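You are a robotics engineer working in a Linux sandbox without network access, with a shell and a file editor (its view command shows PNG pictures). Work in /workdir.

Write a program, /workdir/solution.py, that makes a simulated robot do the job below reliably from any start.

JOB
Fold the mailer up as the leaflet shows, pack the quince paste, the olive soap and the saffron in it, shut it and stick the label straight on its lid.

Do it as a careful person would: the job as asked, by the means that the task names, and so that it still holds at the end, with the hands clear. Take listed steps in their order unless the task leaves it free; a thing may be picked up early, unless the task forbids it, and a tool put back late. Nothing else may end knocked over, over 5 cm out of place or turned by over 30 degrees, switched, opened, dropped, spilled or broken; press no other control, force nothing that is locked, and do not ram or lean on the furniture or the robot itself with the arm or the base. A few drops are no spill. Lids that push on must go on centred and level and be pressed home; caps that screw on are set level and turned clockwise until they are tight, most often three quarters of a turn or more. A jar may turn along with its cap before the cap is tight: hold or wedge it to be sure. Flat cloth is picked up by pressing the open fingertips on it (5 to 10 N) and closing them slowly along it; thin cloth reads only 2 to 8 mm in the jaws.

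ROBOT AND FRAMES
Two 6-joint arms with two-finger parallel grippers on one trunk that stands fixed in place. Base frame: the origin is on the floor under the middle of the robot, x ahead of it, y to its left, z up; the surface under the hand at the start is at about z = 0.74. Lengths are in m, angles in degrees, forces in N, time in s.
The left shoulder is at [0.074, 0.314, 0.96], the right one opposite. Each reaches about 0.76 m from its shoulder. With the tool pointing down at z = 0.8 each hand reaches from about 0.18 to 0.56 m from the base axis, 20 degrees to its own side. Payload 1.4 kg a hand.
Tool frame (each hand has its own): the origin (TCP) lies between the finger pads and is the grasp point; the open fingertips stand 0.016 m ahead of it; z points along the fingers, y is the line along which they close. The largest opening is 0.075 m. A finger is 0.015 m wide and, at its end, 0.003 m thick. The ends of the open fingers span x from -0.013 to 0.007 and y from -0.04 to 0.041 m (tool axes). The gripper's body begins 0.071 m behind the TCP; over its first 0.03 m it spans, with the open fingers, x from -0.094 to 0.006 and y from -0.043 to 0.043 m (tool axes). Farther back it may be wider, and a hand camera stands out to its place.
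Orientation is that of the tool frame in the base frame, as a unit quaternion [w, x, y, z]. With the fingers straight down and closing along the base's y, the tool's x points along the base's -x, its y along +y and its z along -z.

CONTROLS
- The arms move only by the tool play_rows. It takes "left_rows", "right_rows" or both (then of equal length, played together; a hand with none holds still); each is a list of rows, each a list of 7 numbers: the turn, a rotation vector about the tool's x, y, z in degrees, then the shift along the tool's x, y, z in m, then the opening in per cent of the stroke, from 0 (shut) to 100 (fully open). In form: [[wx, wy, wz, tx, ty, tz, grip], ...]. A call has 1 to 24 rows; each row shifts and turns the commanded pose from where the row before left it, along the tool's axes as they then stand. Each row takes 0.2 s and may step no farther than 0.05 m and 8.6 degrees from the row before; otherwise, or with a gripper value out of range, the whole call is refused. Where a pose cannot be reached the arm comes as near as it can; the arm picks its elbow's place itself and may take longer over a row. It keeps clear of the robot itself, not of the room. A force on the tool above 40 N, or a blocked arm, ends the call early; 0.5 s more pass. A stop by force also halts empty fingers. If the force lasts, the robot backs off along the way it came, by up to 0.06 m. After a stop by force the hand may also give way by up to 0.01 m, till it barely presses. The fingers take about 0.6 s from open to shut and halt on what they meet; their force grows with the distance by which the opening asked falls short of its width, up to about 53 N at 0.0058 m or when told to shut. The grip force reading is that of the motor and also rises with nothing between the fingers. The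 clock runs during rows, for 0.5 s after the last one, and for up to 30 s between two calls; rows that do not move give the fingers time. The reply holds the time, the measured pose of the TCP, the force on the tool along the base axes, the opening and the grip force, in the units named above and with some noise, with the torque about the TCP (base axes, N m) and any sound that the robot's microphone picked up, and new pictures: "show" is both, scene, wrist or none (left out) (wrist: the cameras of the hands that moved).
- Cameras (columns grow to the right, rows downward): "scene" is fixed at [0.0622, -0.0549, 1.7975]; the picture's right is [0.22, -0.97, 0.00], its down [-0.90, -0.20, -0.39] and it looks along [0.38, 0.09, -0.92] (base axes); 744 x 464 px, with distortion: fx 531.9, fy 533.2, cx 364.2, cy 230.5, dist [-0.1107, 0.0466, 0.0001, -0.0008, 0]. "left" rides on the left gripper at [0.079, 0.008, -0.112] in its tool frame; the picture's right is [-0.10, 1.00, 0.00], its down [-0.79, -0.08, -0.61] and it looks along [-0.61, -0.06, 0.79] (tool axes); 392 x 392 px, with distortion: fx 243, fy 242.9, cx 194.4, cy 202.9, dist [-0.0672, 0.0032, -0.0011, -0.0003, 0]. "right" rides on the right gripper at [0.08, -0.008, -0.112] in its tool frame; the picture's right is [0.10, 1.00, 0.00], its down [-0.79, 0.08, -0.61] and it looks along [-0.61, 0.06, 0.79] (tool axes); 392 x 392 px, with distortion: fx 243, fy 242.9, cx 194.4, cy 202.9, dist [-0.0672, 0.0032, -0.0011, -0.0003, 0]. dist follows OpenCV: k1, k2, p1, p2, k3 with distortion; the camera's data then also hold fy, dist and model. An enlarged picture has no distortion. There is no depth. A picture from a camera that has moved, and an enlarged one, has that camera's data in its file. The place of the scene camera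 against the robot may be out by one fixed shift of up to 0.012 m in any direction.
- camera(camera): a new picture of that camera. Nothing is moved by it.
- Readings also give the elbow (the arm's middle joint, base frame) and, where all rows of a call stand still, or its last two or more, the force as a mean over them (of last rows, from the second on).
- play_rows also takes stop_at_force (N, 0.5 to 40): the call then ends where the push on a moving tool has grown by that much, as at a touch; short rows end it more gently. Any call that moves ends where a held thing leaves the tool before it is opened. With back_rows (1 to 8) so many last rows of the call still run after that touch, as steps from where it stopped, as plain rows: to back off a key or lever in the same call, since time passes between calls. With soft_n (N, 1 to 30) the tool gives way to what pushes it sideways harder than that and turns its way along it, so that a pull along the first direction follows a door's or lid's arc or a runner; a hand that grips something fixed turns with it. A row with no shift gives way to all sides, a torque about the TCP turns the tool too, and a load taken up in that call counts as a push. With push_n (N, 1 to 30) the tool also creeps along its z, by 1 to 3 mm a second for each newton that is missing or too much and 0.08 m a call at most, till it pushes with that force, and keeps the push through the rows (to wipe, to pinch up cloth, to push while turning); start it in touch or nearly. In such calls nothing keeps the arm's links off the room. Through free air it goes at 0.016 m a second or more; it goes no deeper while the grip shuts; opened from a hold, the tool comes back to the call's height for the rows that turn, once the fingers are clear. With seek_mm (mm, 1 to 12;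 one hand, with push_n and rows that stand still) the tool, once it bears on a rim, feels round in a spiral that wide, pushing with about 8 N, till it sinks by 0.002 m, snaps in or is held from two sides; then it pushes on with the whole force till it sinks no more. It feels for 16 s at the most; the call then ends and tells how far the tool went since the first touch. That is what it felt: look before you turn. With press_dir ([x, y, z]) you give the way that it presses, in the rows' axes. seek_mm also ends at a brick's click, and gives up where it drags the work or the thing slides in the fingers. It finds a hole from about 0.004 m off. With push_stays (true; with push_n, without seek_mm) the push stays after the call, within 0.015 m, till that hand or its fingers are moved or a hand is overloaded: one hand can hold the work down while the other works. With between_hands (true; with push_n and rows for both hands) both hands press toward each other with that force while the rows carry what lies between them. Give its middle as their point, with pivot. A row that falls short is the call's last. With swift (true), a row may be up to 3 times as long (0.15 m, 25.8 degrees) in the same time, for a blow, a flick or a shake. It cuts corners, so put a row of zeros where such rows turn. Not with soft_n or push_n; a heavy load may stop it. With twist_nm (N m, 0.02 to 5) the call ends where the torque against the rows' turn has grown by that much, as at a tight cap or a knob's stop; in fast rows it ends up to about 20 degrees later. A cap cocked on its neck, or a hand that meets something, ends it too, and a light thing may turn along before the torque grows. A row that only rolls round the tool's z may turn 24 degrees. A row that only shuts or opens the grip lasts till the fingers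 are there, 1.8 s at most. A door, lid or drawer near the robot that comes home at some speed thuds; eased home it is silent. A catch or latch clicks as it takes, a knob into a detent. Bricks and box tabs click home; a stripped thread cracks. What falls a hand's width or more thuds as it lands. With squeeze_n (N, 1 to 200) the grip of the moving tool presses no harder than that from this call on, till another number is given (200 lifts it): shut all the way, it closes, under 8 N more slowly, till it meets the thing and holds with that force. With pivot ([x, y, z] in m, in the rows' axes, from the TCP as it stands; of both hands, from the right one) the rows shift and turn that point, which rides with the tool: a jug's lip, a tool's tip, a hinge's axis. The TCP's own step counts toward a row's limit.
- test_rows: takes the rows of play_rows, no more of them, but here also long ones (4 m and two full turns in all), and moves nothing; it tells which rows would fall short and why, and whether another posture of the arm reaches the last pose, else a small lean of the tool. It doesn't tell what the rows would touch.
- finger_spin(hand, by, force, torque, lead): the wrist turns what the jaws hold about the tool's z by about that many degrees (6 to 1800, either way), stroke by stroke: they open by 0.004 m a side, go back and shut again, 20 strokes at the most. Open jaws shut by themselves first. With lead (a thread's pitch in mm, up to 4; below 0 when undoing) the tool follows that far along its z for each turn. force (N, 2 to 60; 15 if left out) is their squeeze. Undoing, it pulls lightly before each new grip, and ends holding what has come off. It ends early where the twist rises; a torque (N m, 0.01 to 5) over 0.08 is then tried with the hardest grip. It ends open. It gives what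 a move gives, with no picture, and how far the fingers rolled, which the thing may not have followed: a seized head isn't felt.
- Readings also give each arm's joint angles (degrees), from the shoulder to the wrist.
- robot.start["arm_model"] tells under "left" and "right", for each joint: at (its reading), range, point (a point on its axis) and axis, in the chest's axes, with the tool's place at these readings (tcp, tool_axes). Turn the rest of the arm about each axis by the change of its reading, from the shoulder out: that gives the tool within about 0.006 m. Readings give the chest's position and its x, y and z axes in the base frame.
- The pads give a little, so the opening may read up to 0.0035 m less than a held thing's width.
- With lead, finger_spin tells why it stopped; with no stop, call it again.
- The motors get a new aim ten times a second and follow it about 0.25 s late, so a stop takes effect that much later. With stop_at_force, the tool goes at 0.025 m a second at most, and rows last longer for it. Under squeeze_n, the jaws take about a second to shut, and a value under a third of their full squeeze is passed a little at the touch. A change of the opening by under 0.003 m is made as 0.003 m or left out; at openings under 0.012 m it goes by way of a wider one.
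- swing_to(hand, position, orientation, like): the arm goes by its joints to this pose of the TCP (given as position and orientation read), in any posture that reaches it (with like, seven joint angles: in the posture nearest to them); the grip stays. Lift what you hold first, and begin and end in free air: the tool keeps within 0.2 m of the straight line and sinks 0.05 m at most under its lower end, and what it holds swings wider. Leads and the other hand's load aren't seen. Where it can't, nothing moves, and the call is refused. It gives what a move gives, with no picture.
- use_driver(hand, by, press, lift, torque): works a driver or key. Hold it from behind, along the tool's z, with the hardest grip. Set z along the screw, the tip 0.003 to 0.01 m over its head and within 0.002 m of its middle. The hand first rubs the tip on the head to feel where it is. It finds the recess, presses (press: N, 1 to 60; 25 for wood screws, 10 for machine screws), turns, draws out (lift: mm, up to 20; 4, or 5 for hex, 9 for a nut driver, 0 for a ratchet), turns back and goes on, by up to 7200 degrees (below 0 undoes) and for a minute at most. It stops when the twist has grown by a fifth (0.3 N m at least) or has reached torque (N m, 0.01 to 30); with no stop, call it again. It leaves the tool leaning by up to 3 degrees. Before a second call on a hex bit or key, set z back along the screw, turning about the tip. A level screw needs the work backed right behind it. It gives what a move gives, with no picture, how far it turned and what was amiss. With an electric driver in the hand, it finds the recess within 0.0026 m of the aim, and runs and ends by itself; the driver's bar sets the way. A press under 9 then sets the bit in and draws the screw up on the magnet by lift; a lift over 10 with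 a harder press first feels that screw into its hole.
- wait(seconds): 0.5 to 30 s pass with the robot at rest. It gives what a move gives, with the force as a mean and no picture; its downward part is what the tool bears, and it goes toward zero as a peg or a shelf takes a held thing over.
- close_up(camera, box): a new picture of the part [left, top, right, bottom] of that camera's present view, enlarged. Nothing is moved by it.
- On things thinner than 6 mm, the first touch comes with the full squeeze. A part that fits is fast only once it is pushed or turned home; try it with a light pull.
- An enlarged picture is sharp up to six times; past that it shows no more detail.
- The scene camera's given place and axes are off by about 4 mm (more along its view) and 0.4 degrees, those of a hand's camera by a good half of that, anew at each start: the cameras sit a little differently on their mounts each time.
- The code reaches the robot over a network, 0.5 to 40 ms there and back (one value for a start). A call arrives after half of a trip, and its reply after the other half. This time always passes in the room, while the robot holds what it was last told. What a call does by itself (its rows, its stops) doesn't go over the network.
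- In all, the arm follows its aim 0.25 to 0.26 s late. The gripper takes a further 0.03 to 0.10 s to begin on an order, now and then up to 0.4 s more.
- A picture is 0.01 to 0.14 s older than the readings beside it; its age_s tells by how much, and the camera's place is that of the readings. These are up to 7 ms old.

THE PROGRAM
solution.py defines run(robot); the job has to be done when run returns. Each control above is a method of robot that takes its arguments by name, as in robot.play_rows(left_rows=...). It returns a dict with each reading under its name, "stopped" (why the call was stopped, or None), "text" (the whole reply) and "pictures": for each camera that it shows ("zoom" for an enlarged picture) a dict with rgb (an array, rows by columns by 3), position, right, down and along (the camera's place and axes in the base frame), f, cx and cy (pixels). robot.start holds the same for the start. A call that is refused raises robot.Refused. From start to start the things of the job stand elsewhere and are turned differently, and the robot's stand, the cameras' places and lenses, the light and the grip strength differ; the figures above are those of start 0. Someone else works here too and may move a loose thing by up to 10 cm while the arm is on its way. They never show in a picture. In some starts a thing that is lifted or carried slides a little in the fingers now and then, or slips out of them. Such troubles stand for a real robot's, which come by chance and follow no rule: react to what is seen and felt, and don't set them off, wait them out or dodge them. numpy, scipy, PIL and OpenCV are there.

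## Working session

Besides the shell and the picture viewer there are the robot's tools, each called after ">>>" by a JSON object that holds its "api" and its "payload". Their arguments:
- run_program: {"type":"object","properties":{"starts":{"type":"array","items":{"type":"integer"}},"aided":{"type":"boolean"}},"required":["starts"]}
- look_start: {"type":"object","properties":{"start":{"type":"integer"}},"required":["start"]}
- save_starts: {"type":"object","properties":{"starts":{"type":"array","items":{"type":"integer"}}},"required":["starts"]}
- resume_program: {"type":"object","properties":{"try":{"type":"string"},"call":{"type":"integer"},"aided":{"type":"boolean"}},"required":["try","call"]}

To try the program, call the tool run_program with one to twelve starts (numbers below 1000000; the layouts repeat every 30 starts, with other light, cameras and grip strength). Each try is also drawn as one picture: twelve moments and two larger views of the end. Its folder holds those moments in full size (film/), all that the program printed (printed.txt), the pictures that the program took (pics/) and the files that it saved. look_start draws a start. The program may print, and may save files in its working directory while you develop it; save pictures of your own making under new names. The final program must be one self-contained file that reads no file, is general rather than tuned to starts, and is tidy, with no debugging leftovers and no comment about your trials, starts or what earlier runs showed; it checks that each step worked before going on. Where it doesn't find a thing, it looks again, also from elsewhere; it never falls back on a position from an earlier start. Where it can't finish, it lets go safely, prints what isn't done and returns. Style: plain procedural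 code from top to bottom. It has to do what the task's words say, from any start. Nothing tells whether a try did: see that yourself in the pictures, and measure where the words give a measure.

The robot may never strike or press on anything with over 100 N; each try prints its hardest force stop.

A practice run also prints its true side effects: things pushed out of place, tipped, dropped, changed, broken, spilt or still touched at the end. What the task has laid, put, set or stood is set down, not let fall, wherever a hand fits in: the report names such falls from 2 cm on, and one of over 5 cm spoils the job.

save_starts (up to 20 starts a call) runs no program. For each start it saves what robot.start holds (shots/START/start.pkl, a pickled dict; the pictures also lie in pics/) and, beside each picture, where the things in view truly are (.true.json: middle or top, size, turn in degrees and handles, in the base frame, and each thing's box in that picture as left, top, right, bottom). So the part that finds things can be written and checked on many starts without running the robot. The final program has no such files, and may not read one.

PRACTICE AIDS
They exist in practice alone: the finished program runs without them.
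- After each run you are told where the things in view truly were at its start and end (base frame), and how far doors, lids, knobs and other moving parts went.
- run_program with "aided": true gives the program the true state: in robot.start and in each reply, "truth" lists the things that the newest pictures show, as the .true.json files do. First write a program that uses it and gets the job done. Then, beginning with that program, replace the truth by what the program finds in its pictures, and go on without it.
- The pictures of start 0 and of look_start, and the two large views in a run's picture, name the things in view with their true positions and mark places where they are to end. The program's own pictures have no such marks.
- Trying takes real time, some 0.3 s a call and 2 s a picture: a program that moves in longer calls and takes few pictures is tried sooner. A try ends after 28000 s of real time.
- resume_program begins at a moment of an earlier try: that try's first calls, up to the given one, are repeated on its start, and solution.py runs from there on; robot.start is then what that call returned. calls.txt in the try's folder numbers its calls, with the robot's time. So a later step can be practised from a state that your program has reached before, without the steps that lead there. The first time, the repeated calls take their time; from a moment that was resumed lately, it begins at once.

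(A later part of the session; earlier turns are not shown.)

```bash
cd /workdir; cat src/1_geometry.py
```

```text
"""Folds a card mailer, packs three cartons into it, shuts it and sticks a label on its lid.

Poses are 4x4 matrices in the base frame. A hand's pose is that of its fingers' ends, with the tool's axes.
The mailer's frame lies in the middle of its floor: X to its right, Y towards its lid, Z up.
"""
import itertools
import re

import cv2
import numpy as np
from scipy.optimize import least_squares
from scipy.spatial.transform import Rotation

TABLE = 0.74
CARD = 0.003
STROKE = 0.075
HANDS = ("left", "right")
OTHER = {"left": "right", "right": "left"}
SIGN = {"left": -1, "right": 1}
X, Y, UP = np.eye(3)
S = {}


class Trouble(Exception):
    """A step did not go as it should."""


class Slip(Trouble):
    """What a hand carried has left it."""


def require(condition, complaint):
    if not condition:
        raise Trouble(complaint)


# ---------------------------------------------------------------- geometry

def unit(v):
    return np.asarray(v, float) / (np.linalg.norm(v) + 1e-12)


def rot(axis, degrees):
    return cv2.Rodrigues(unit(axis) * np.radians(degrees))[0]


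def rotvec(R):
    return np.degrees(Rotation.from_matrix(R).as_rotvec())


def cos_sin(degrees):
    return np.cos(np.radians(degrees)), np.sin(np.radians(degrees))


def frame(R, p):
    T = np.eye(4)
    T[:3, :3], T[:3, 3] = R, p
    return T


def shift(p):
    return frame(np.eye(3), p)


def hinge(point, axis, degrees):
    R = rot(axis, degrees)
    return frame(R, point - R @ point)


def apply(T, points):
    return np.asarray(points, float) @ T[:3, :3].T + T[:3, 3]


def level(x, y, yaw, z=TABLE + CARD / 2):
    return frame(rot(UP, yaw), [x, y, z])


def yaw_of(T):
    return np.degrees(np.arctan2(T[1, 0], T[0, 0]))


def apart(a, b):
    """Distance and angle between two poses."""
    return np.linalg.norm(b[:3, 3] - a[:3, 3]), np.linalg.norm(rotvec(a[:3, :3].T @ b[:3, :3]))


def between(a, b, n):
    turn = rotvec(a[:3, :3].T @ b[:3, :3])
    return [frame(a[:3, :3] @ rot(turn, t * np.linalg.norm(turn)), a[:3, 3] + t * (b[:3, 3] - a[:3, 3]))
            for t in np.arange(1, n + 1) / n]


def raised(T, height):
    return shift(height * UP) @ T


def backed(T, distance):
    return T @ shift([0, 0, -distance])


def tool_axes(pointing, camera):
    """Tool axes with the fingers along `pointing` and the camera's side towards `camera`."""
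    z = unit(pointing)
    x = unit(camera - z * (z @ camera))
    return np.column_stack([x, np.cross(z, x), z])


def corners(size):
    """Corners of a block that stands on the origin."""
    return np.array(list(itertools.product((-0.5, 0.5), (-0.5, 0.5), (0, 1)))) * size


def distance_to(T, size, points):
    """How near the points come to a block that stands at T."""
    local = apply(np.linalg.inv(T), points) - size[2] / 2 * UP
    return np.linalg.norm(np.maximum(np.abs(local) - np.divide(size, 2), 0), axis=-1).min()


def rim(T, size):
    """Points round the foot of a block that stands at T."""
    return apply(T, border(corners(size)[[0, 4, 6, 2], :2], 0.01)[0])


# ---------------------------------------------------------------- the things

SIZES = {"olive soap": (0.06, 0.04, 0.018), "quince paste": (0.075, 0.048, 0.018), "saffron": (0.052, 0.036, 0.017),
         "label": (0.056, 0.084, 0.0002), "feeder": (0.12, 0.118, 0.076)}
CARTONS = ("olive soap", "quince paste", "saffron")


def mailer_panels():
    """For each panel its parent, a point on its crease, the crease's axis and its outline in the flat blank."""
    def mirrored(half):
        return half + [(-x, y) for x, y in half[::-1]]
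    panels = {
        "base": (None, None, None, mirrored([(.0932, -.054), (.0932, .054)])),
        "front": ("base", -.054 * Y, -X,
                  mirrored([(.004, -.1085), (.009, -.1122), (.0107, -.1183), (.09, -.1183), (.09, -.054)])),
        "back": ("base", .054 * Y, X, mirrored([(.09, .054), (.09, .119)])),
        "lid": ("back", .119 * Y, X, mirrored([(.0824, .119), (.0824, .2237)])),
        "tuck": ("lid", .2237 * Y, X,
                 mirrored([(.0772, .2237), (.0772, .2605), (.074, .2716), (.0658, .2795), (.0547, .2826)]))}
    ear = [(.09, .0575), (.135, .0575), (.139, .0614), (.139, .1013), (.1144, .1155), (.09, .117)]
    wing = [(.0824, .1215), (.0946, .1234), (.107, .13), (.119, .141), (.129, .153), (.1377, .1657), (.1377, .1973),
            (.0824, .2167)]
    outer = [(.0932, -.054), (.0985, -.0555), (.158, -.0555), (.158, .0555), (.0985, .0555), (.0932, .054)]
    top = [(.158, -.0515), (.1652, -.0512), (.1652, .0512), (.158, .0515)]
    inner = [(.1652, -.0512), (.227, -.048), (.227, .048), (.1652, .0512)]
    for side, s in SIGN.items():
        for name, parent, x, outline in (
                ("front ear", "front", .0897, [(x, -y) for x, y in ear[::-1]]), ("back ear", "back", .0897, ear),
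                ("wing", "lid", .082, wing), ("outer", "base", .0932, outer), ("top", f"{side} outer", .1582, top),
                ("inner", f"{side} top", .1652, inner)):
            panels[f"{side} {name}"] = (parent, s * x * X, -s * Y, [(s * x, y) for x, y in outline[::s]])
    return panels


PANELS = mailer_panels()


def panel_frames(angles):
    """Where the flat blank's frame lies for each panel, in the mailer's frame, with the creases at these angles."""
    frames = {"base": np.eye(4)}
    for name, (parent, point, axis, _) in PANELS.items():
        if parent:
            frames[name] = frames[parent] @ hinge(point, axis, angles.get(name, 0.0))
    return frames


def border(outline, step):
    """Points along an outline, with their outward normals."""
    outline = np.c_[outline, np.zeros(len(outline))]
    points, normals = [], []
    for a, b in zip(outline, np.roll(outline, -1, 0)):
        n = max(1, round(np.linalg.norm(b - a) / step))
        points += [a + t * (b - a) for t in (np.arange(n) + 0.5) / n]
        normals += [np.cross(unit(b - a), UP)] * n
    return np.array(points), np.array(normals)


def within(name, point):
    return cv2.pointPolygonTest(np.float32(PANELS[name][3]), (float(point[0]), float(point[1])), False) >= 0


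def cut_edge():
    """Points on the upper side of the flat blank's cut edge, with their outward normals."""
    points, normals = map(np.vstack, zip(*(border(panel[3], 0.005) for panel in PANELS.values())))
    free = [not any(within(name, p + d * n) for name in PANELS for d in (0.001, 0.005)) for p, n in zip(points, normals)]
    return points[free] + CARD / 2 * UP, normals[free]


OUTLINE, OUTWARD = cut_edge()


def blank_mask(yaw, half, cell):
    """The flat blank on a square grid whose columns run along x and rows along y."""
    n = round(half / cell)
    mask = np.zeros((2 * n + 1, 2 * n + 1), np.uint8)
    for panel in PANELS.values():
        outline = np.array(panel[3]) @ rot(UP, yaw)[:2, :2].T / cell + n
        cv2.fillPoly(mask, [np.int32(np.round(outline * 16))], 1, shift=4)
    return mask
```

```bash
cd /workdir; cat src/2_motion.py
```

```text
# ---------------------------------------------------------------- the arms

JOINTS = [0, 1, 3, 4, 5, 6]
TIP = shift([0, 0, 0.016])
SINK = -0.0015 * UP
STIFFNESS = np.radians([80.0, 80.0, 80.0, 10.0, 10.0, 10.0])  # of the servos, N m a degree
FLEX = np.array([0.05, 0.05, 0.06, 0.45, 0.9, 0.5])  # give behind the encoders, degrees a N m
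LAG = np.array([0.25, 1.0, 0.55, 0.6, 0.5, 0.45])  # degrees that friction holds a joint back
SAG = np.array([0.0, 0.14, 0.08, 0.0, 0.0, 0.0])
MASSES = np.array([0, 1.3, 1.0, 0.4, 0.4, 0.7])
MOST_GIVE = 0.08
NO_FORCE = np.zeros(3)


def read_pose(hand):
    w, x, y, z = S["reply"][hand + "_orientation"]
    return frame(Rotation.from_quat([x, y, z, w]).as_matrix(), S["reply"][hand + "_position"])


def read_joints(hand):
    return np.array(S["reply"][hand + "_joint angles"])[JOINTS]


def opening(hand):
    return S["reply"][hand + "_opening"]


def begin(robot):
    """Sets up what is known of the arms. `errors` holds joint zeros, base shift and the camera's mount."""
    S.clear()
    S.update(robot=robot, reply=robot.start, M=np.eye(4), angles={}, things={}, held=None, load=None)
    S["scene"] = {**robot.start["pictures"]["scene"], "correction": np.eye(4)}
    chest = np.array(robot.start["chest position"])
    for hand in HANDS:
        model = robot.start["arm_model"][hand]
        S[hand] = dict(
            zero=np.array(model["at"])[JOINTS], range=np.array(model["range"])[JOINTS].T,
            points=np.array(model["point"])[JOINTS] + chest, axes=np.array([unit(model["axis"][j]) for j in JOINTS]),
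            tool=frame(Rotation.from_matrix(np.array(model["tool_axes"]).T).as_matrix(), model["tcp"] + chest),
            errors=np.zeros(15), contact=np.zeros(3), way=np.zeros(6), gap=STROKE, sightings=[])
        start_afresh(hand)


def start_afresh(hand):
    """Takes the measured pose for the commanded one."""
    S[hand].update(command=read_pose(hand), sent=read_joints(hand), push=NO_FORCE)
    S[hand]["aim"] = joints(hand)


def call(name, **arguments):
    try:
        reply = getattr(S["robot"], name)(**arguments)
    except S["robot"].Refused as refusal:
        raise Trouble(f"{name} was refused: {refusal}")
    if "left_position" in reply:
        S["reply"] = reply
    return reply


def chain(hand, q):
    """The TCP's pose, the joints' points and the joints' axes at the joint angles q."""
    arm, T, points, axes = S[hand], np.eye(4), [], []
    for point, axis, turn in zip(arm["points"], arm["axes"], q - arm["zero"]):
        points.append(apply(T, point))
        axes.append(T[:3, :3] @ axis)
        T = T @ hinge(point, axis, turn)
    return T @ arm["tool"], np.array(points), np.array(axes)


def torques(hand, q, push, weight=0.0):
    """Joint torques from what the fingers push against and from the arm's weight."""
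    T, points, axes = chain(hand, q)
    centres = np.array([points[0], points[1:3].mean(0), points[2:4].mean(0), *points[3:5], apply(T, [-0.03, 0, -0.1])])
    moments = np.cumsum((MASSES[:, None] * centres)[::-1], 0)[::-1] - np.cumsum(MASSES[::-1])[::-1, None] * points
    levers = apply(T @ TIP, S[hand]["contact"]) - points
    return (axes * (np.cross(moments, -9.8 * weight * UP) - np.cross(levers, push))).sum(1)


def joints(hand):
    """The joints' true angles."""
    q = read_joints(hand)
    return q + S[hand]["errors"][:6] + FLEX * torques(hand, q, S[hand]["push"], 1.0)


def tip_at(hand, q):
    return shift(S[hand]["errors"][6:9] + SINK) @ chain(hand, q)[0] @ TIP


def pose(hand):
    return tip_at(hand, joints(hand))


def aimed(hand):
    return tip_at(hand, S[hand]["aim"])


def limits(hand):
    """The joints' usable range, short of their stops and of a stretched elbow."""
    low, high = S[hand]["range"] + S[hand]["errors"][:6]
    return low + [2, 2, 20, 2, 2, 2], high - 2


def solve_joints(hand, T, q):
    """Joint angles near q for the pose T and by how much they miss it; at a joint's limit the attitude gives way."""
    low, high = limits(hand)
    goal = shift(-S[hand]["errors"][6:9] - SINK) @ T
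    for _ in range(50):
        now, points, axes = chain(hand, q)
        now = now @ TIP
        error = np.r_[goal[:3, 3] - now[:3, 3], np.radians(rotvec(goal[:3, :3] @ now[:3, :3].T))]
        J = np.vstack([np.cross(axes, now[:3, 3] - points).T, axes.T])
        step = np.linalg.lstsq(np.vstack([J, 0.01 * np.eye(6)]), np.r_[error, np.zeros(6)], rcond=None)[0]
        stuck = ((q <= low) & (step < 0)) | ((q >= high) & (step > 0))
        if stuck.any():
            weights = np.repeat([1, 0.02], 3)
            J = np.vstack([weights[:, None] * J * ~stuck, 0.002 * np.eye(6)])
            step = np.linalg.lstsq(J, np.r_[weights * error, np.zeros(6)], rcond=None)[0]
        if np.abs(step).max() < 1e-4:
            break
        q = np.clip(q + np.degrees(step) * min(1, 0.4 / np.abs(step).max()), low, high)
    return q, np.linalg.norm(error[:3]) / 0.003 + np.degrees(np.linalg.norm(error[3:])) / 10


def best_joints(hand, T):
    """As solve_joints, in whichever posture reaches T; a miss under 1 is near enough."""
    tried = []
    for roll in (0, -80, 80):
        tried.append(solve_joints(hand, T, np.array([30.0 * SIGN[hand], 40, 85, 30, 90, roll])))
        if tried[-1][1] < 0.1:
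            break
    return min(tried, key=lambda result: result[1])


def track(hand, way, step, turn):
    """Rows of (joints, force, gap) along straight lines through a pose, or a list of poses.

    A pose may come in a tuple with the force to push with there (in the mailer's frame) and the jaws' gap.
    """
    q, T, force, gap, rows = S[hand]["aim"], aimed(hand), S[hand]["push"], S[hand]["gap"], []
    for stop in way if isinstance(way, list) else [way]:
        goal, push, *wanted = stop if isinstance(stop, tuple) else (stop, NO_FORCE)
        push, wanted = S["M"][:3, :3] @ push, wanted[0] if wanted else gap
        distance, angle = apart(T, goal)
        n = int(np.ceil(max(distance / step, angle / turn, np.linalg.norm(push - force) / 7, 1e-6)))
        for t, P in zip(np.arange(1, n + 1) / n, between(T, goal, n)):
            q, miss = solve_joints(hand, P, q)
            require(miss < 1, f"the {hand} hand can't reach")
            f = force + t * (push - force)
            give = apart(chain(hand, q - torques(hand, q, f) / STIFFNESS)[0], chain(hand, q)[0])[0]
            rows.append((q, f * min(1, MOST_GIVE / (give + 1e-9)), gap + t * (wanted - gap)))
        T, force, gap = goal, push, wanted
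    return rows


def by_joints(hand, way):
    """Rows of (joints, force, gap) that turn all joints evenly from pose to pose."""
    start, rows = S[hand]["aim"], []
    for T in way if isinstance(way, list) else [way]:
        goal, miss = best_joints(hand, T)
        require(miss < 1, f"the {hand} hand can't reach")
        poses = [tip_at(hand, q) for q in np.linspace(start, goal, 9)]
        n = 8 * np.max([np.divide(apart(a, b), (0.04, 7.5)) for a, b in zip(poses, poses[1:])])
        n = int(max(n, np.abs(goal - start).max() / 8)) + 1
        rows += [(q, NO_FORCE, S[hand]["gap"]) for q in np.linspace(start, goal, n + 1)[1:]]
        start = goal
    return rows


def next_row(hand, q, force, gap):
    """The row that brings the soft arm to q while it pushes with that force."""
    arm = S[hand]
    sent = q - arm["errors"][:6] - FLEX * torques(hand, q, force, 1.0) - torques(hand, q, force) / STIFFNESS
    arm["way"] = np.clip(arm["way"] + (sent - arm["sent"]) / 0.15, -1, 1)
    target = np.clip(sent - SAG + LAG * arm["way"], arm["range"][0] + 0.5, arm["range"][1] - 0.5)
    move = np.linalg.inv(arm["command"]) @ chain(hand, target)[0]
    turn, offset = rotvec(move[:3, :3]), move[:3, 3]
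    turn, offset = unit(turn) * min(np.linalg.norm(turn), 8.5), unit(offset) * min(np.linalg.norm(offset), 0.049)
    arm.update(command=arm["command"] @ frame(rot(turn, np.linalg.norm(turn)), offset), aim=q, push=force, sent=sent,
               gap=gap)
    return [float(v) for v in (*turn, *offset, np.clip(100 * gap / STROKE, 0, 100))]


def drive(paths, hold=0, **options):
    """Plays the hands' rows together, the last of them `hold` more times, and returns what the robot said.

    The forces are eased where the robot would take them for a block or for a move against its own body.
    """
    total, done, said, ease = max(map(len, paths.values())) + hold, 0, "", 1.0
    while done < total:
        span, before = range(done, min(done + 24, total)), {hand: dict(S[hand]) for hand in paths}
        rows = {hand + "_rows": [next_row(hand, q, ease * force, gap)
                                 for q, force, gap in (path[min(k, len(path) - 1)] for k in span)]
                for hand, path in paths.items()}
        verdict = call("test_rows", **rows)["text"]
        if "fall short" in verdict:
            for hand in paths:
                S[hand].update(before[hand])
            ease -= 0.15
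            require(ease > 0.3, verdict)
            continue
        reply = call("play_rows", **rows, **options)
        said, stopped, done = said + reply["text"], reply["stopped"] or "", span.stop
        on_course = all(apart(pose(hand), aimed(hand))[0] < 0.02 for hand in paths)
        if "held thing" in stopped and S["load"] not in paths or "blocked" in stopped and on_course and ease > 0.6:
            done = span.start + int(re.search(r"row (\d+)", stopped).group(1)) - 1
            if "blocked" in stopped:
                total, ease = total + 2, ease - 0.15
            for hand in paths:
                S[hand]["command"] = read_pose(hand)
        elif stopped or "out of reach" in reply["text"]:
            for hand in paths:
                start_afresh(hand)
            raise (Slip if "held thing" in stopped else Trouble)(stopped or "a move fell short")
    return said


def allowed(hand, way, gap):
    """Whether the robot finds that the hand can go through these poses without meeting its body."""
    qs = [q - S[hand]["errors"][:6] for q, _, _ in by_joints(hand, way)]
    poses = [S[hand]["command"], *(chain(hand, q)[0] for q in qs[::-(len(qs) // 24 + 1)][::-1])]
    moves = [np.linalg.inv(a) @ b for a, b in zip(poses, poses[1:])]
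    rows = [[float(v) for v in (*rotvec(move[:3, :3]), *move[:3, 3], 100 * gap / STROKE)] for move in moves]
    return "fall short" not in call("test_rows", **{hand + "_rows": rows})["text"]


def go(hand, way, other=None, gap=None, step=0.008, turn=5.0, **options):
    """Moves a hand, and the other one along with it if it has a way too, in straight lines."""
    if gap is not None:
        S[hand]["gap"] = gap
    ways = {hand: way, OTHER[hand]: other}
    return drive({h: track(h, w, step, turn) for h, w in ways.items() if w is not None}, **options)


def fly(hand, way, other=None, gap=None, **options):
    """As go, but through free air and by the joints; a gap is for both hands."""
    ways = {h: w for h, w in ((hand, way), (OTHER[hand], other)) if w is not None}
    for h in ways if gap is not None else ():
        S[h]["gap"] = gap
    return drive({h: by_joints(h, w) for h, w in ways.items()}, **options)


def pause(seconds):
    call("wait", seconds=seconds)


def at(point, pointing, camera):
    """A hand's pose given in the mailer's frame."""
    return S["M"] @ frame(tool_axes(pointing, np.asarray(camera, float)), point)


def shifted(T, offset):
    return shift(S["M"][:3, :3] @ offset) @ T


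def finger(T, x=0.0, y=0.0):
    """The hand's pose that puts the point (x, y) of the fingers' ends at T."""
    return T @ shift([-x, -y, 0])


def resting(T):
    """The hand's pose that puts the lowest corner of the shut fingers at T."""
    return finger(T, 0.006 if T[2, 0] < 0 else -0.008, -0.003 * np.sign(T[2, 1]))


def turned(T, point, axis, degrees):
    """T turned about a line given in the mailer's frame."""
    return hinge(apply(S["M"], point), S["M"][:3, :3] @ axis, degrees) @ T


def fingertip(hand):
    """Where the hand touches, in the mailer's frame."""
    return apply(np.linalg.inv(S["M"]) @ pose(hand), S[hand]["contact"])


def shoulder(hand):
    return S[hand]["points"][0] * [1, 1, 0]


def nearer_hand(T):
    return "left" if T[1, 3] > 0.05 else "right"


def parked(hand):
    s = SIGN[hand]
    return frame(tool_axes([0.1, -0.15 * s, -1], np.array([-1, s, 0])), [0.22, -0.48 * s, 0.97])


def park():
    fly("left", parked("left"), parked("right"), gap=STROKE, hold=1)
```

```bash
cd /workdir; cat src/3_vision.py src/4_fit.py
```

```text
# ---------------------------------------------------------------- pictures

def project(pic, points):
    d = np.asarray(points, float) - pic["position"]
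    z = np.maximum(d @ pic["along"], 1e-3)
    x, y = d @ pic["right"] / z, d @ pic["down"] / z
    if "dist" in pic:
        k1, k2, p1, p2, k3 = pic["dist"]
        r2 = np.minimum(x * x + y * y, 2.5)
        k = 1 + r2 * (k1 + r2 * (k2 + r2 * k3))
        x, y = x * k + 2 * p1 * x * y + p2 * (r2 + 2 * x * x), y * k + p1 * (r2 + 2 * y * y) + 2 * p2 * x * y
    return np.stack([pic["cx"] + pic["f"] * x, pic["cy"] + pic.get("fy", pic["f"]) * y], -1)


def small_move(x):
    return frame(Rotation.from_rotvec(x[:3]).as_matrix(), x[3:6])


def camera_frame(pic):
    axes = np.column_stack([pic["right"], pic["down"], pic["along"]])
    return frame(Rotation.from_matrix(axes).as_matrix(), pic["position"])


def placed(pic, C):
    return {**pic, "right": C[:3, 0], "down": C[:3, 1], "along": C[:3, 2], "position": C[:3, 3]}


def snapshot(camera, box=None):
    """A new picture with its log colours, its camera put where the calibration says it stands."""
    if box is None:
        pause(1)
        pic = call("camera", camera=camera)["pictures"][camera]
    else:
        pic = call("close_up", camera=camera, box=[float(v) for v in box])["pictures"]["zoom"]
    pic = {**pic, "log": np.log(cv2.GaussianBlur(np.float32(pic["rgb"]), (0, 0), 0.7) + 4), "camera": camera}
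    if camera == "scene":
        return placed(pic, S["scene"]["correction"] @ camera_frame(pic))
    pic.update(read=read_joints(camera), mount=np.linalg.inv(read_pose(camera) @ TIP) @ camera_frame(pic))
    return placed(pic, pose(camera) @ pic["mount"] @ small_move(S[camera]["errors"][9:]))


def scene_of(points, margin=0.02):
    """An enlarged scene picture that holds these points."""
    whole = placed(S["scene"], S["scene"]["correction"] @ camera_frame(S["scene"]))
    px = project(whole, points)
    size = np.array(whole["rgb"].shape[1::-1], float)
    half = size / 2 * np.clip(((np.ptp(px, axis=0) + 2 * margin * whole["f"]) / size).max(), 1 / 6, 1)
    middle = np.clip((px.min(0) + px.max(0)) / 2, half, size - half)
    return snapshot("scene", np.r_[middle - half, middle + half])


def sample(image, px):
    px = np.asarray(px, np.float32)
    rows = px.reshape(-1, px.shape[-2], 2)
    values = cv2.remap(image, rows[..., 0], rows[..., 1], cv2.INTER_LINEAR, borderValue=(np.nan,) * 3)
    return values.reshape(px.shape[:-1] + image.shape[2:])


def from_above(pic, centre, half, z, cell):
    """Log colours of the plane z on a square grid whose columns run along x and rows along y, and that grid."""
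    ticks = np.arange(-half, half + cell / 2, cell)
    x, y = np.meshgrid(centre[0] + ticks, centre[1] + ticks)
    grid = np.stack([x, y, np.full_like(x, z)], -1)
    ahead = (grid - pic["position"]) @ pic["along"] > 0.02
    return np.where(ahead[..., None], sample(pic["log"], project(pic, grid)), np.nan), grid


def warmth(log):
    """Near zero on the robot and on paper, more on the card, most on the wood."""
    return log[..., 0] - log[..., 2]


def viewing(hand, target, lean=(0.1, 0.0), roll=0, distance=0.39):
    """A pose from which the hand's camera sees the target; lean is along and across the arm's line."""
    out = np.r_[target[:2], 0] - shoulder(hand)
    along = lean[0] + max(0.0, 2.6 * (np.linalg.norm(out) - 0.42))
    R = tool_axes(along * unit(out) + lean[1] * SIGN[hand] * np.cross(UP, unit(out)) - UP,
                  rot(UP, SIGN[hand] * roll) @ -out)
    return frame(R, target - R @ (np.array([0.08, 0, -0.128]) + distance * np.array([-0.4, 0, 0.92])))


# ---------------------------------------------------------------- the flat blank, and calibrating on it

FINGERTIPS = np.array([(0.006, 0.0393, -0.0003), (0.006, -0.0393, -0.0003)])
ARM_PRIOR = np.r_[[3.0] * 6, [0.015] * 3, [0.004] * 3, 0.0015, 0.0015, 0.0025]
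VIEWS = [((0.1, 0.0), 0), ((0.35, 0.4), 60), ((0.45, 0.0), -70), ((0.1, 0.5), 15), ((0.5, -0.1), 75), ((0.3, 0.3), -40)]


def match_blank(pic, centre, reach, yaws, cell=0.004):
    """The flat blank's likeliest pose within reach of centre (or None), and the card's warmth."""
    log, grid = from_above(pic, centre, 0.32 + reach, TABLE + CARD, cell)
    warm = warmth(log)
    lit = np.nan_to_num(log[..., 0]) > np.percentile(pic["log"][..., 0], 75) - 1.0
    counts, edges = np.histogram(warm[lit], np.arange(-0.5, 2.5, 0.02))
    counts = cv2.GaussianBlur(np.float32(counts)[None], (0, 0), 2)[0]
    peaks = [edges[i] + 0.01 for i in range(len(counts))
             if counts[i] == counts[max(i - 5, 0):i + 6].max() > 0.04 * counts.max()]
    best, found = 0.0, (None, None)
    for card in peaks:
        like = np.where(lit, np.exp(-((warm - card) / 0.13) ** 2), 0)
        wood = np.where(lit, np.clip((warm - card - 0.12) / 0.12, 0, 1), 0)
        for yaw in yaws if wood.sum() > 0.1 * lit.sum() else ():
            inside = blank_mask(yaw, 0.32, cell)
            ring = cv2.dilate(inside, np.ones((13, 13), np.uint8)) - inside
            score = cv2.matchTemplate(np.float32(like - wood), np.float32(inside) - ring, cv2.TM_CCORR)
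            _, peak, _, (col, row) = cv2.minMaxLoc(score / (inside.sum() + ring.sum()))
            if peak > best:
                best, found = peak, (level(*grid[row + len(ring) // 2, col + len(ring) // 2, :2], yaw), card)
    return found


def outline_edges(pic, M, card, span):
    """Where the blank's cut edge shows within span pixels of its place: points, pixel normals and pixels."""
    px = project(pic, apply(M, OUTLINE))
    along = project(pic, apply(M, OUTLINE + 0.001 * np.cross(UP, OUTWARD))) - px
    normal = along[:, ::-1] * [-1, 1] / (np.linalg.norm(along, axis=1)[:, None] + 1e-9)
    steps = np.arange(-span - 2, span + 2.01, 0.5)
    log = sample(pic["log"], px[:, None] + steps[None, :, None] * normal[:, None])
    warm, lit = warmth(log), log[..., 0] > np.percentile(pic["log"][..., 0], 75) - 1.0
    like = np.exp(-((warm - card) / 0.16) ** 2) * lit
    score = np.nan_to_num(np.clip(like[:, :-6] - like[:, 6:], 0, 1) * (warm[:, 6:] > warm[:, :-6]) * lit[:, 6:])
    weight = score ** 4 * (np.abs(np.arange(score.shape[1]) - score.argmax(1)[:, None]) < 5)
    offset = weight @ steps[3:-3] / (weight.sum(1) + 1e-9)
    seen = (score.max(1) > 0.4) & ((apply(M, OUTLINE) - pic["position"]) @ pic["along"] > 0.05)
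    return OUTLINE[seen], normal[seen], (px + offset[:, None] * normal)[seen]


def misfit(pic, M, edges):
    points, normal, px = edges
    return ((project(pic, apply(M, points)) - px) * normal).sum(1)


def fit_blank(pic, M, card, spans, tilt):
    """The blank's pose refined on its outline, or None; the camera's attitude may be out by `tilt` radians."""
    x, prior = np.zeros(6), np.array([tilt, tilt, 0.2, 0.05, 0.05, 0.2 * tilt])
    for span in spans:
        edges = outline_edges(pic, M @ small_move(x), card, span)
        if len(edges[0]) < 40:
            return None
        x = least_squares(lambda x: np.r_[misfit(pic, M @ small_move(x), edges), x / prior], x,
                          loss="cauchy", f_scale=max(span / 6, 0.6), x_scale=prior).x
    M = M @ small_move(x)
    shown = sample(pic["log"], project(pic, apply(M, OUTLINE)))[:, 0] > np.percentile(pic["log"][..., 0], 75) - 0.8
    return M if (np.abs(misfit(pic, M, edges)) < 1.2).sum() > 0.6 * max(shown.sum(), 80) else None


def spot_blank(tilt):
    """The flat blank's pose as the scene camera shows it; an arm that may hide it is moved."""
    table = np.array([(x, y, TABLE) for x in (0.15, 0.78) for y in (-0.3, 0.45)])
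    for height in (0.0, 0.1, -0.1):
        if height:
            fly("left", *(raised(parked(hand), height) for hand in HANDS), hold=1)
        M, card = match_blank(scene_of(table, 0), (0.43, 0.08), 0.24, range(0, 360, 6))
        seen = None if M is None else fit_blank(scene_of(apply(M, OUTLINE)), M, card, (16, 8, 4, 3), tilt)
        if seen is not None:
            return seen
    raise Trouble("the flat mailer is not to be seen")


def find_blank():
    """Looks for the flat blank and tells whether it lies where it was thought to."""
    before, seen = S["M"], spot_blank(0.002)
    S["M"] = level(*seen[:2, 3], yaw_of(seen))
    return np.all(np.less(apart(before, S["M"]), (0.002, 0.7)))


def fingertip_pixels(pictures, expected):
    """The open fingers' ends in a hand's pictures, where they alone stay dark; None if they aren't clear."""
    grey = np.float32(np.percentile([pic["rgb"][..., 0] for pic in pictures], 75, axis=0))
    found = []
    for u, v in expected:
        patch = cv2.resize(cv2.getRectSubPix(grey, (41, 41), (float(u), float(v) + 6)), None, fx=4, fy=4)
        dark, light = np.percentile(patch, [5, 70])
        _, parts = cv2.connectedComponents(np.uint8(patch < (dark + light) / 2))
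        rows, cols = np.nonzero(parts == np.bincount(parts[-1], minlength=2)[1:].argmax() + 1)
        if light < 1.8 * dark or not len(rows) or rows.min() == 0:
            return None
        found.append((u + (cols[rows < rows.min() + 12].mean() - 81.5) / 4, v + 6 + (rows.min() - 81.5) / 4))
    return np.array(found)


def calibrate(hand):
    """Fits the arm's errors to its sightings of the blank, and tells how badly each of them agrees."""
    arm, first = S[hand], S[hand]["sightings"][0][0]
    tips = fingertip_pixels([s[0] for s in arm["sightings"]], project(placed(first, first["mount"]), FINGERTIPS))
    flexed = [pic["read"] + FLEX * torques(hand, pic["read"], NO_FORCE, 1.0) for pic, _, _ in arm["sightings"]]

    def residuals(x):
        out = [x / ARM_PRIOR]
        for q, (pic, seen, M) in zip(flexed, arm["sightings"]):
            C = shift(x[6:9]) @ chain(hand, q + x[:6])[0] @ TIP @ pic["mount"] @ small_move(x[9:])
            D = np.linalg.inv(M) @ C @ np.linalg.inv(camera_frame(pic)) @ seen
            out += [D[:3, 3] / 0.001, rotvec(D[:3, :3]) / 0.25]
        if tips is not None:
            out.append(np.ravel(project(placed(first, first["mount"] @ small_move(x[9:])), FINGERTIPS) - tips) / 0.7)
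        return np.concatenate(out)
    fit = least_squares(residuals, arm["errors"], x_scale=ARM_PRIOR)
    arm.update(aim=arm["aim"] + fit.x[:6] - arm["errors"][:6], errors=fit.x)
    return np.abs(fit.fun[15:15 + 6 * len(flexed)]).reshape(-1, 6).max(1)


def sight(hand, views):
    """Calibrates an arm on views of the flat blank; views of a blank that has moved meanwhile are taken again."""
    sightings, kept = S[hand]["sightings"], len(S[hand]["sightings"])
    for _ in range(3):
        for lean, roll in views:
            T = viewing(hand, apply(S["M"], 0.03 * Y), lean, roll)
            if best_joints(hand, T)[1] > 1:
                continue
            fly(hand, T, gap=STROKE)
            pic = snapshot(hand)
            M, card = match_blank(pic, S["M"][:2, 3], 0.06, yaw_of(S["M"]) + np.arange(-9, 10, 3))
            seen = None if M is None else fit_blank(pic, M, card, (24, 16, 10, 6, 3, 3), 0.08)
            if seen is not None:
                sightings.append((pic, seen, S["M"]))
                calibrate(hand)
        fly(hand, parked(hand), hold=1)
        if not find_blank():
            del sightings[kept:]
        elif len(sightings) >= kept + 2:
            break
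        else:
            views = VIEWS
    require(len(sightings) >= 2, f"the {hand} camera doesn't show the mailer")
    while (misses := calibrate(hand)).max() > 5 and len(sightings) > 2:
        sightings.pop(misses.argmax())


def survey():
    """Takes the flat blank for the measure of all things: the scene camera and both arms are set by it."""
    park()
    seen = spot_blank(0.01)
    S["M"] = level(*seen[:2, 3], yaw_of(seen))
    S["scene"]["correction"] = S["M"] @ np.linalg.inv(seen)
    for hand in HANDS:
        sight(hand, VIEWS[:3])


# ---------------------------------------------------------------- the cartons and the label

HEIGHTS = {**dict.fromkeys(CARTONS, TABLE), "label": TABLE + 0.075}
FEEDER = shift([0, 0.041, -0.075])


def ramp(value, low, high):
    return np.clip((np.nan_to_num(value, nan=low) - low) / (high - low), 0, 1)


def likeness(name, log, pic):
    """How much these log colours look like the thing's, from 0 to 1."""
    wood = pic["log"][::4, ::4][warmth(pic["log"][::4, ::4]) > 0.55]
    wood = np.median(wood, axis=0) if len(wood) else np.array([5.0, 4.65, 4.2])
    red, yellow, light = log[..., 0] - log[..., 1], log[..., 1] - log[..., 2], log[..., 0] - wood[0]
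    if name == "quince paste":
        return ramp(yellow - wood[1] + wood[2], 0.15, 0.3) * ramp(red, 0.2, 0.3) * ramp(light, -0.9, -0.6)
    if name == "olive soap":
        return ramp(yellow - red, 0.3, 0.45) * ramp(-red, -0.1, 0.0) * ramp(light, -1.8, -1.4)
    if name == "saffron":
        return ramp(red - yellow, 0.1, 0.3) * ramp(red, 0.5, 0.65) * ramp(light, -1.4, -1.0)
    grey = ramp(-warmth(log), -0.4, -0.25)
    return grey * (ramp(light, -0.1, 0.15) if name == "label" else ramp(-light, 0.1, 0.4))


def filled(shape, px):
    """A mask of the pixels' convex hull."""
    return cv2.fillConvexPoly(np.zeros(shape, np.uint8), cv2.convexHull(np.int32(np.clip(px, -4e3, 4e3) * 16)), 1, shift=4)


def climb(score, x, steps, rounds):
    """Raises score(x) by trying each number up and down by its step, and halves the steps `rounds` times."""
    x, best = np.array(x, float), score(x)
    for scale in 0.5 ** np.arange(rounds):
        for _ in range(8):
            before = best
            for move in np.vstack([np.diag(steps), -np.diag(steps)]) * scale:
                if (value := score(x + move)) > best:
                    x, best = x + move, value
            if best == before:
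                break
    return x, best


def stances(name):
    """The thing's length, width and height as it lies flat and, for a carton, as it stands on a side or an end."""
    a, b, c = SIZES[name]
    return [(a, b, c), (a, c, b), (b, c, a)] if name in CARTONS else [(a, b, c)]


def match_thing(name, pic, centre, reach, cell=0.003):
    """The thing's likeliest pose within reach of centre, or None."""
    log, grid = from_above(pic, centre, reach + 0.12, HEIGHTS[name] + 0.8 * SIZES[name][2], cell)
    like = cv2.morphologyEx(np.float32(likeness(name, log, pic)), cv2.MORPH_CLOSE, np.ones((3, 3)))
    best, found, n = 0.25, None, round(0.12 / cell)
    for yaw in range(0, 360 if name == "label" else 180, 12):
        def mask(thing, T=np.eye(4)):
            return filled((2 * n + 1,) * 2, apply(level(0, 0, yaw) @ T, corners(SIZES[thing]))[:, :2] / cell + n)
        inside = mask(name)
        ring = cv2.dilate(inside, np.ones((11, 11), np.uint8)) - cv2.dilate(inside, np.ones((5, 5), np.uint8))
        score = cv2.matchTemplate(like, np.float32(inside / inside.sum() - 1.5 * ring / ring.sum()), cv2.TM_CCORR)
        if name == "label":
            dark = mask("feeder", FEEDER) * (1 - inside) - 0.3 * ring * (1 - mask("feeder", FEEDER))
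            dark = np.float32(dark / np.maximum(dark, 0).sum())
            score *= cv2.matchTemplate(np.float32(likeness("feeder", log, pic)), dark, cv2.TM_CCORR).clip(0)
        _, peak, _, (col, row) = cv2.minMaxLoc(score)
        if peak > best:
            best, found = peak, level(*grid[row + n, col + n, :2], yaw, HEIGHTS[name])
    return found


def fit_thing(name, pic, T, least=0.75):
    """The thing's pose and stance refined on its colour, or None if less than that share of it shows."""
    width = int(np.ptp(project(pic, apply(T, corners(SIZES[name]))), axis=0).max() / 10) | 1
    like = cv2.morphologyEx(np.float32(likeness(name, pic["log"], pic)), cv2.MORPH_CLOSE, np.ones((width, width)))

    def pixels(x, size):
        return project(pic, apply(T @ level(*x, 0), corners(size)))

    def cover(x, size):
        mask = filled(like.shape, pixels(x, size))
        return (cv2.mean(like, mask)[0] - 0.45) * cv2.countNonZero(mask) * (1 if size == SIZES[name] else 0.92)
    fits = [(*climb(lambda x: cover(x, size), (0, 0, turn), (0.004, 0.004, 5), 5), size) for size in stances(name)
            for turn in ((0,) if size == SIZES[name] else (0, 90))]
    x, _, size = max(fits, key=lambda fit: fit[1])
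    px = pixels(x, size)
    whole = np.all((px > -2) & (px < np.add(like.shape[::-1], 2)))
    return (T @ level(*x, 0), size) if whole and cv2.mean(like, filled(like.shape, px))[0] > least else None


def look_with(hand, name, centre, reach):
    """The thing's pose and stance as the hand's camera shows them, or None; a glimpse of it earns a closer look."""
    seen = None
    for _ in range(2):
        views = [viewing(hand, np.r_[centre, TABLE], roll=roll) for roll in (0, 70)]
        view = next((T for T in views if fits(hand, T, STROKE)), None)
        if view is None:
            break
        fly(hand, view, gap=STROKE)
        pic = snapshot(hand)
        T = match_thing(name, pic, centre, reach)
        seen = None if T is None else fit_thing(name, pic, T)
        if seen or T is None:
            break
        centre, reach = T[:2, 3], 0.06
    fly(hand, parked(hand), hold=1)
    return seen


def find(name):
    """Finds a carton or the label with the scene camera, or else with the hands' cameras."""
    centre, reach = (0.47, 0.08), 0.56
    T = match_thing(name, scene_of(apply(shift([*centre, TABLE]), corners([2 * reach, 2 * reach, 0.08])), 0), centre, reach)
    seen = None if T is None else fit_thing(name, scene_of(apply(T, corners(SIZES[name])), 0.04), T)
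    if seen and seen[1] != SIZES[name]:
        seen = look_with(nearer_hand(T), name, T[:2, 3], 0.05) or seen
    stations = [(0.38, 0.44), (0.56, 0.36), (0.3, 0.22), (0.3, -0.1), (0.55, -0.15), (0.4, -0.28)]
    known = [S["things"][name][0][:2, 3]] if name in S["things"] else []
    for centre in known + stations[::1 if name in CARTONS[:2] else -1]:
        seen = seen or look_with("left" if centre[1] > 0.05 else "right", name, centre, 0.28)
    require(seen, f"the {name} is not to be seen")
    S["things"][name] = seen
    if name == "label":
        S["things"]["feeder"] = seen[0] @ FEEDER, SIZES["feeder"]
    return seen[0]


def find_leaflet():
    """Points on the table where the white leaflet begins, beyond the place of work."""
    pic = scene_of(apply(shift([0.7, 0.15, TABLE]), corners([0.3, 0.7, 0])), 0)
    log, grid = from_above(pic, (0.9, 0.15), 0.32, TABLE, 0.008)
    white = cv2.morphologyEx(np.uint8(likeness("label", log, pic) > 0.3), cv2.MORPH_OPEN, np.ones((2, 2)))
    return grid[(white > 0) & (grid[..., 0] < 0.8) & (grid[..., 1] > -0.05)]


def see(creases={}):
    pass
```

```bash
cd /workdir; cat src/5_goods.py
```

```text
# ---------------------------------------------------------------- handling the cartons

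PLATE = shift([0.057, 0, 0.845]), (0.2, 1.0, 0.05)
FINGER_SECTIONS = ((0, -.008, .003), (.015, -.018, .005), (.03, -.028, .007), (.045, -.042, .013), (.058, -.057, .018),
                   (.073, -.092, .024), (.105, -.094, .024))  # distance from the end, far edge, thickness


def hand_points(gap):
    fingers = [(x, s * (gap / 2 + thick), -d) for s in (1, -1) for d, edge, thick in FINGER_SECTIONS
               for x in np.linspace(edge, 0.006, 4)]
    camera = list(itertools.product((0.066, 0.104), (-0.022, 0.022), (-0.116, -0.152)))
    wrist = list(itertools.product((-0.075, -0.013), (-0.031, 0.031), (-0.16, -0.21)))
    return np.array(fingers + camera + wrist)


def room_at(points, but):
    """How near these points come to any of the things but some."""
    return min((distance_to(*thing, points) for name, thing in S["things"].items() if name not in but), default=1.0)


def fits(hand, T, gap, but=(), room=0.006):
    """Whether the hand reaches T with ease and keeps clear of the robot and of all things but some."""
    points = apply(T, hand_points(gap))
    if room_at(points, but) < room:
        return False
    q, miss = best_joints(hand, T)
    low, high = limits(hand)
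    return (miss < 0.1 and min(*(q - low), *(high - q)) > 2
            and distance_to(*PLATE, points - S[hand]["errors"][6:9]) > 0.015
            and distance_to(*PLATE, chain(hand, q)[1][3:5]) > 0.065)


def carton_grip(bearing, lean):
    """The hand's pose in the frame of a carton's foot; it points along the bearing and leans back from it."""
    u, (c, s) = rot(UP, bearing) @ X, cos_sin(lean)
    return frame(tool_axes(s * u - c * UP, -u), 0.006 * s * u + (0.004 + 0.006 * s) * UP)


def width_of(name, bearing):
    return SIZES[name][1 - round(bearing / 90) % 2]


def can_grip(name, hand, C, bearing, lean, skew=0):
    T, gap = C @ carton_grip(bearing + skew, lean), min(width_of(name, bearing) + 0.022, STROKE)
    way = [raised(T, height) for height in (0.12, 0.06, 0)]
    return all(fits(hand, T, gap, but=[name]) for T in way[::-1]) and allowed(hand, way, gap)


def packing_grip(name, C):
    """A grip (hand, bearing, lean) with which the carton at C goes into the mailer, or None."""
    hand, bearings, leans = ("right", (90, 270), (15, 8, 0)) if name == "saffron" else ("left", (0, 180), (28, 22, 35))
    grips = [(hand, bearing, lean) for lean in leans for bearing in bearings]
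    return next((grip for grip in grips if can_grip(name, hand, C, *grip[1:])), None)


def any_grip(name, C):
    """Any grip (hand, bearing, lean, skew) on the carton at C, or None; the jaws turn it straight by the skew."""
    hand = "right" if name == "saffron" else "left"
    bearings = (0, 180) if name == "quince paste" else (0, 180, 90, 270)
    grips = [(hand, b, lean, skew) for skew in (0, 15, -15, 25, -25) for lean in (20, 5, 35, 45, 55) for b in bearings]
    return next((grip for grip in grips if can_grip(name, hand, C, *grip[1:])), None)


def out_of_the_way(name, C):
    y = apply(C, corners(SIZES[name]))[:, 1]
    return y.max() < -0.14 if name == "saffron" else y.min() > 0.44


def waiting_place(name, hand, bearing, lean):
    """A free place beside the work where this grip can set the carton down, and from which it can be packed."""
    ys = (-0.21, -0.26, -0.31, -0.36, -0.41) if hand == "right" else (0.49, 0.52)
    spots = sorted(itertools.product(np.arange(0.38, 0.56, 0.02), ys), key=lambda p: abs(p[0] - 0.38) + abs(p[1]))
    for (x, y), turn in itertools.product(spots, (0, -30, 30, -60, 60)):
        out = np.array([x, y, 0]) - shoulder(hand)
        C = level(x, y, np.degrees(np.arctan2(out[1], out[0])) + turn - bearing, TABLE)
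        if (room_at(rim(C, SIZES[name]), [name]) > 0.03 and out_of_the_way(name, C)
                and can_grip(name, hand, C, bearing, lean) and packing_grip(name, C)):
            return C
    raise Trouble(f"there is no room for the {name}")


def shove(name):
    """Tips a standing carton over, or slides a flat one to where it can be gripped; tells whether there is room to."""
    C, size = S["things"][name]
    flat, hand = size == SIZES[name], nearer_hand(C)
    for distance, bearing, lean, roll in itertools.product((0.05, 0.09) if flat else (0.6 * size[2],),
                                                           (90, 270, 0, 180) if flat else (90, 270), (0, 0.4, 0.8, -0.4, -0.7),
                                                           (0, 90, -90)):
        u, out = C[:3, :3] @ rot(UP, bearing) @ X, unit(C[:3, 3] - TABLE * UP - shoulder(hand))
        goal = shift((distance if flat else size[2]) * u) @ C
        R = tool_axes(lean * out - UP, rot(UP, roll) @ -out)
        touch = resting(frame(R, C[:3, 3] - (size[bearing // 90 % 2] / 2 + 0.006) * u + max(size[2] - 0.012, 0.006) * UP))
        start, end = shift(-0.014 * u) @ touch, shift(distance * u) @ touch
        way = [shift(0.04 * out + 0.08 * UP) @ start, raised(start, 0.025), start, end, raised(end, 0.07)]
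        if (room_at(rim(goal, SIZES[name]), [name]) > 0.01 and goal[0, 3] > min(C[0, 3], 0.36) - 0.001
                and all(fits(hand, T, 0.0, [name]) for T in way) and (any_grip(name, goal) or not flat)
                and allowed(hand, way, 0.0)):
            fly(hand, way[0], gap=0.0)
            go(hand, way[1:3], step=0.015)
            go(hand, end, step=0.005, hold=1)
            go(hand, way[-1], step=0.02)
            fly(hand, parked(hand), hold=1)
            return True
    return False


def pick(name, hand, bearing, lean, skew=0):
    """Takes the carton up, unless a last look from close by shows it elsewhere; tells whether the hand holds it."""
    C, G, width = S["things"][name][0], carton_grip(bearing + skew, lean), width_of(name, bearing)
    fly(hand, [raised(C @ G, 0.12), raised(C @ G, 0.06)], gap=min(width + 0.025, STROKE))
    seen, size = fit_thing(name, snapshot(hand), C, 0.4) or (None, None)
    if size == SIZES[name] and np.all(np.less(apart(C, seen), (0.015, 12))):
        go(hand, [raised(seen @ G, 0.025), seen @ G], step=0.012, hold=1)
        go(hand, seen @ G, gap=width - 0.004, squeeze_n=7, hold=3)
        if -0.003 < opening(hand) - width < 0.0015:
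            S["load"] = hand
            go(hand, raised(seen @ G, 0.11), step=0.02)
            return True
        go(hand, seen @ G, gap=min(width + 0.02, STROKE), hold=1)
    go(hand, raised(C @ G, 0.12), step=0.025)
    fly(hand, parked(hand), hold=1)
    return False


def set_down(hand, way, width):
    """Lowers the carton along the way and opens the jaws just wide enough to leave it."""
    go(hand, way, step=0.004, hold=1)
    S["load"] = None
    go(hand, aimed(hand), gap=width + 0.006, hold=1)


def after_slip(hand):
    S["load"] = None
    T = aimed(hand)
    go(hand, raised(T, max(TABLE + 0.11 - T[2, 3], 0)), step=0.025)
    fly(hand, parked(hand), hold=1)


def set_aside(name):
    """Moves a carton towards where it can wait and be packed from; tells whether a hand could get at it."""
    C, size = S["things"][name]
    grip = any_grip(name, C) if size == SIZES[name] else None
    if grip is None:
        return shove(name)
    hand, bearing, lean, _ = grip
    T = waiting_place(name, hand, bearing, lean) @ carton_grip(bearing, lean)
    try:
        if pick(name, *grip):
            fly(hand, raised(T, 0.11))
            go(hand, raised(T, 0.015), step=0.02)
            set_down(hand, T, width_of(name, bearing))
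            go(hand, raised(T, 0.1), step=0.025)
            fly(hand, parked(hand), hold=1)
    except Slip:
        after_slip(hand)
    return True


def clear_table():
    """Finds the cartons and the feeder, and moves those cartons that lie in the way of the folding."""
    find("label")
    for _ in range(12):
        astray = [name for name in CARTONS if not out_of_the_way(name, find(name)) or S["things"][name][1] != SIZES[name]]
        if not astray:
            return
        require(any(set_aside(name) for name in astray), f"no hand gets at the {astray[0]}")
    raise Trouble("the cartons stay in the way")


def stow(name, hand, bearing, lean, xs):
    """Brings the carton in over the front wall, lowers it at the first of the xs and slides it to the last."""
    G = carton_grip(bearing, lean)

    def spot(x, height):
        turn, y = (90, 0.004) if hand == "left" else (180, 0.0)
        return S["M"] @ level(x, y, turn - bearing, CARD / 2 + height) @ G
    above = shifted(spot(xs[0], 0.085), -0.006 * Y)
    before = shifted(above, [SIGN[hand] * 0.03, -0.045, 0.01])
    aside = shifted(before, SIGN[hand] * 0.17 * X)
    fly(hand, aside)
    go(hand, [before, above, spot(xs[0], 0.02)], step=0.02)
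    set_down(hand, [spot(xs[0], 0.002), spot(xs[-1], 0.002), spot(xs[-1], 0.0)], width_of(name, bearing))
    go(hand, [spot(xs[-1], 0.075), before, aside], step=0.025)
    fly(hand, parked(hand), hold=1)


def pack(name, xs):
    """Puts a carton into the mailer, its long side from front to back."""
    for _ in range(7):
        grip = packing_grip(name, find(name))
        if grip is None or S["things"][name][1] != SIZES[name]:
            require(set_aside(name), f"no hand gets at the {name}")
            continue
        see()
        try:
            if pick(name, *grip):
                stow(name, *grip, xs)
                del S["things"][name]
                return
        except Slip:
            after_slip(grip[0])
    raise Trouble(f"the {name} could not be picked up")
```

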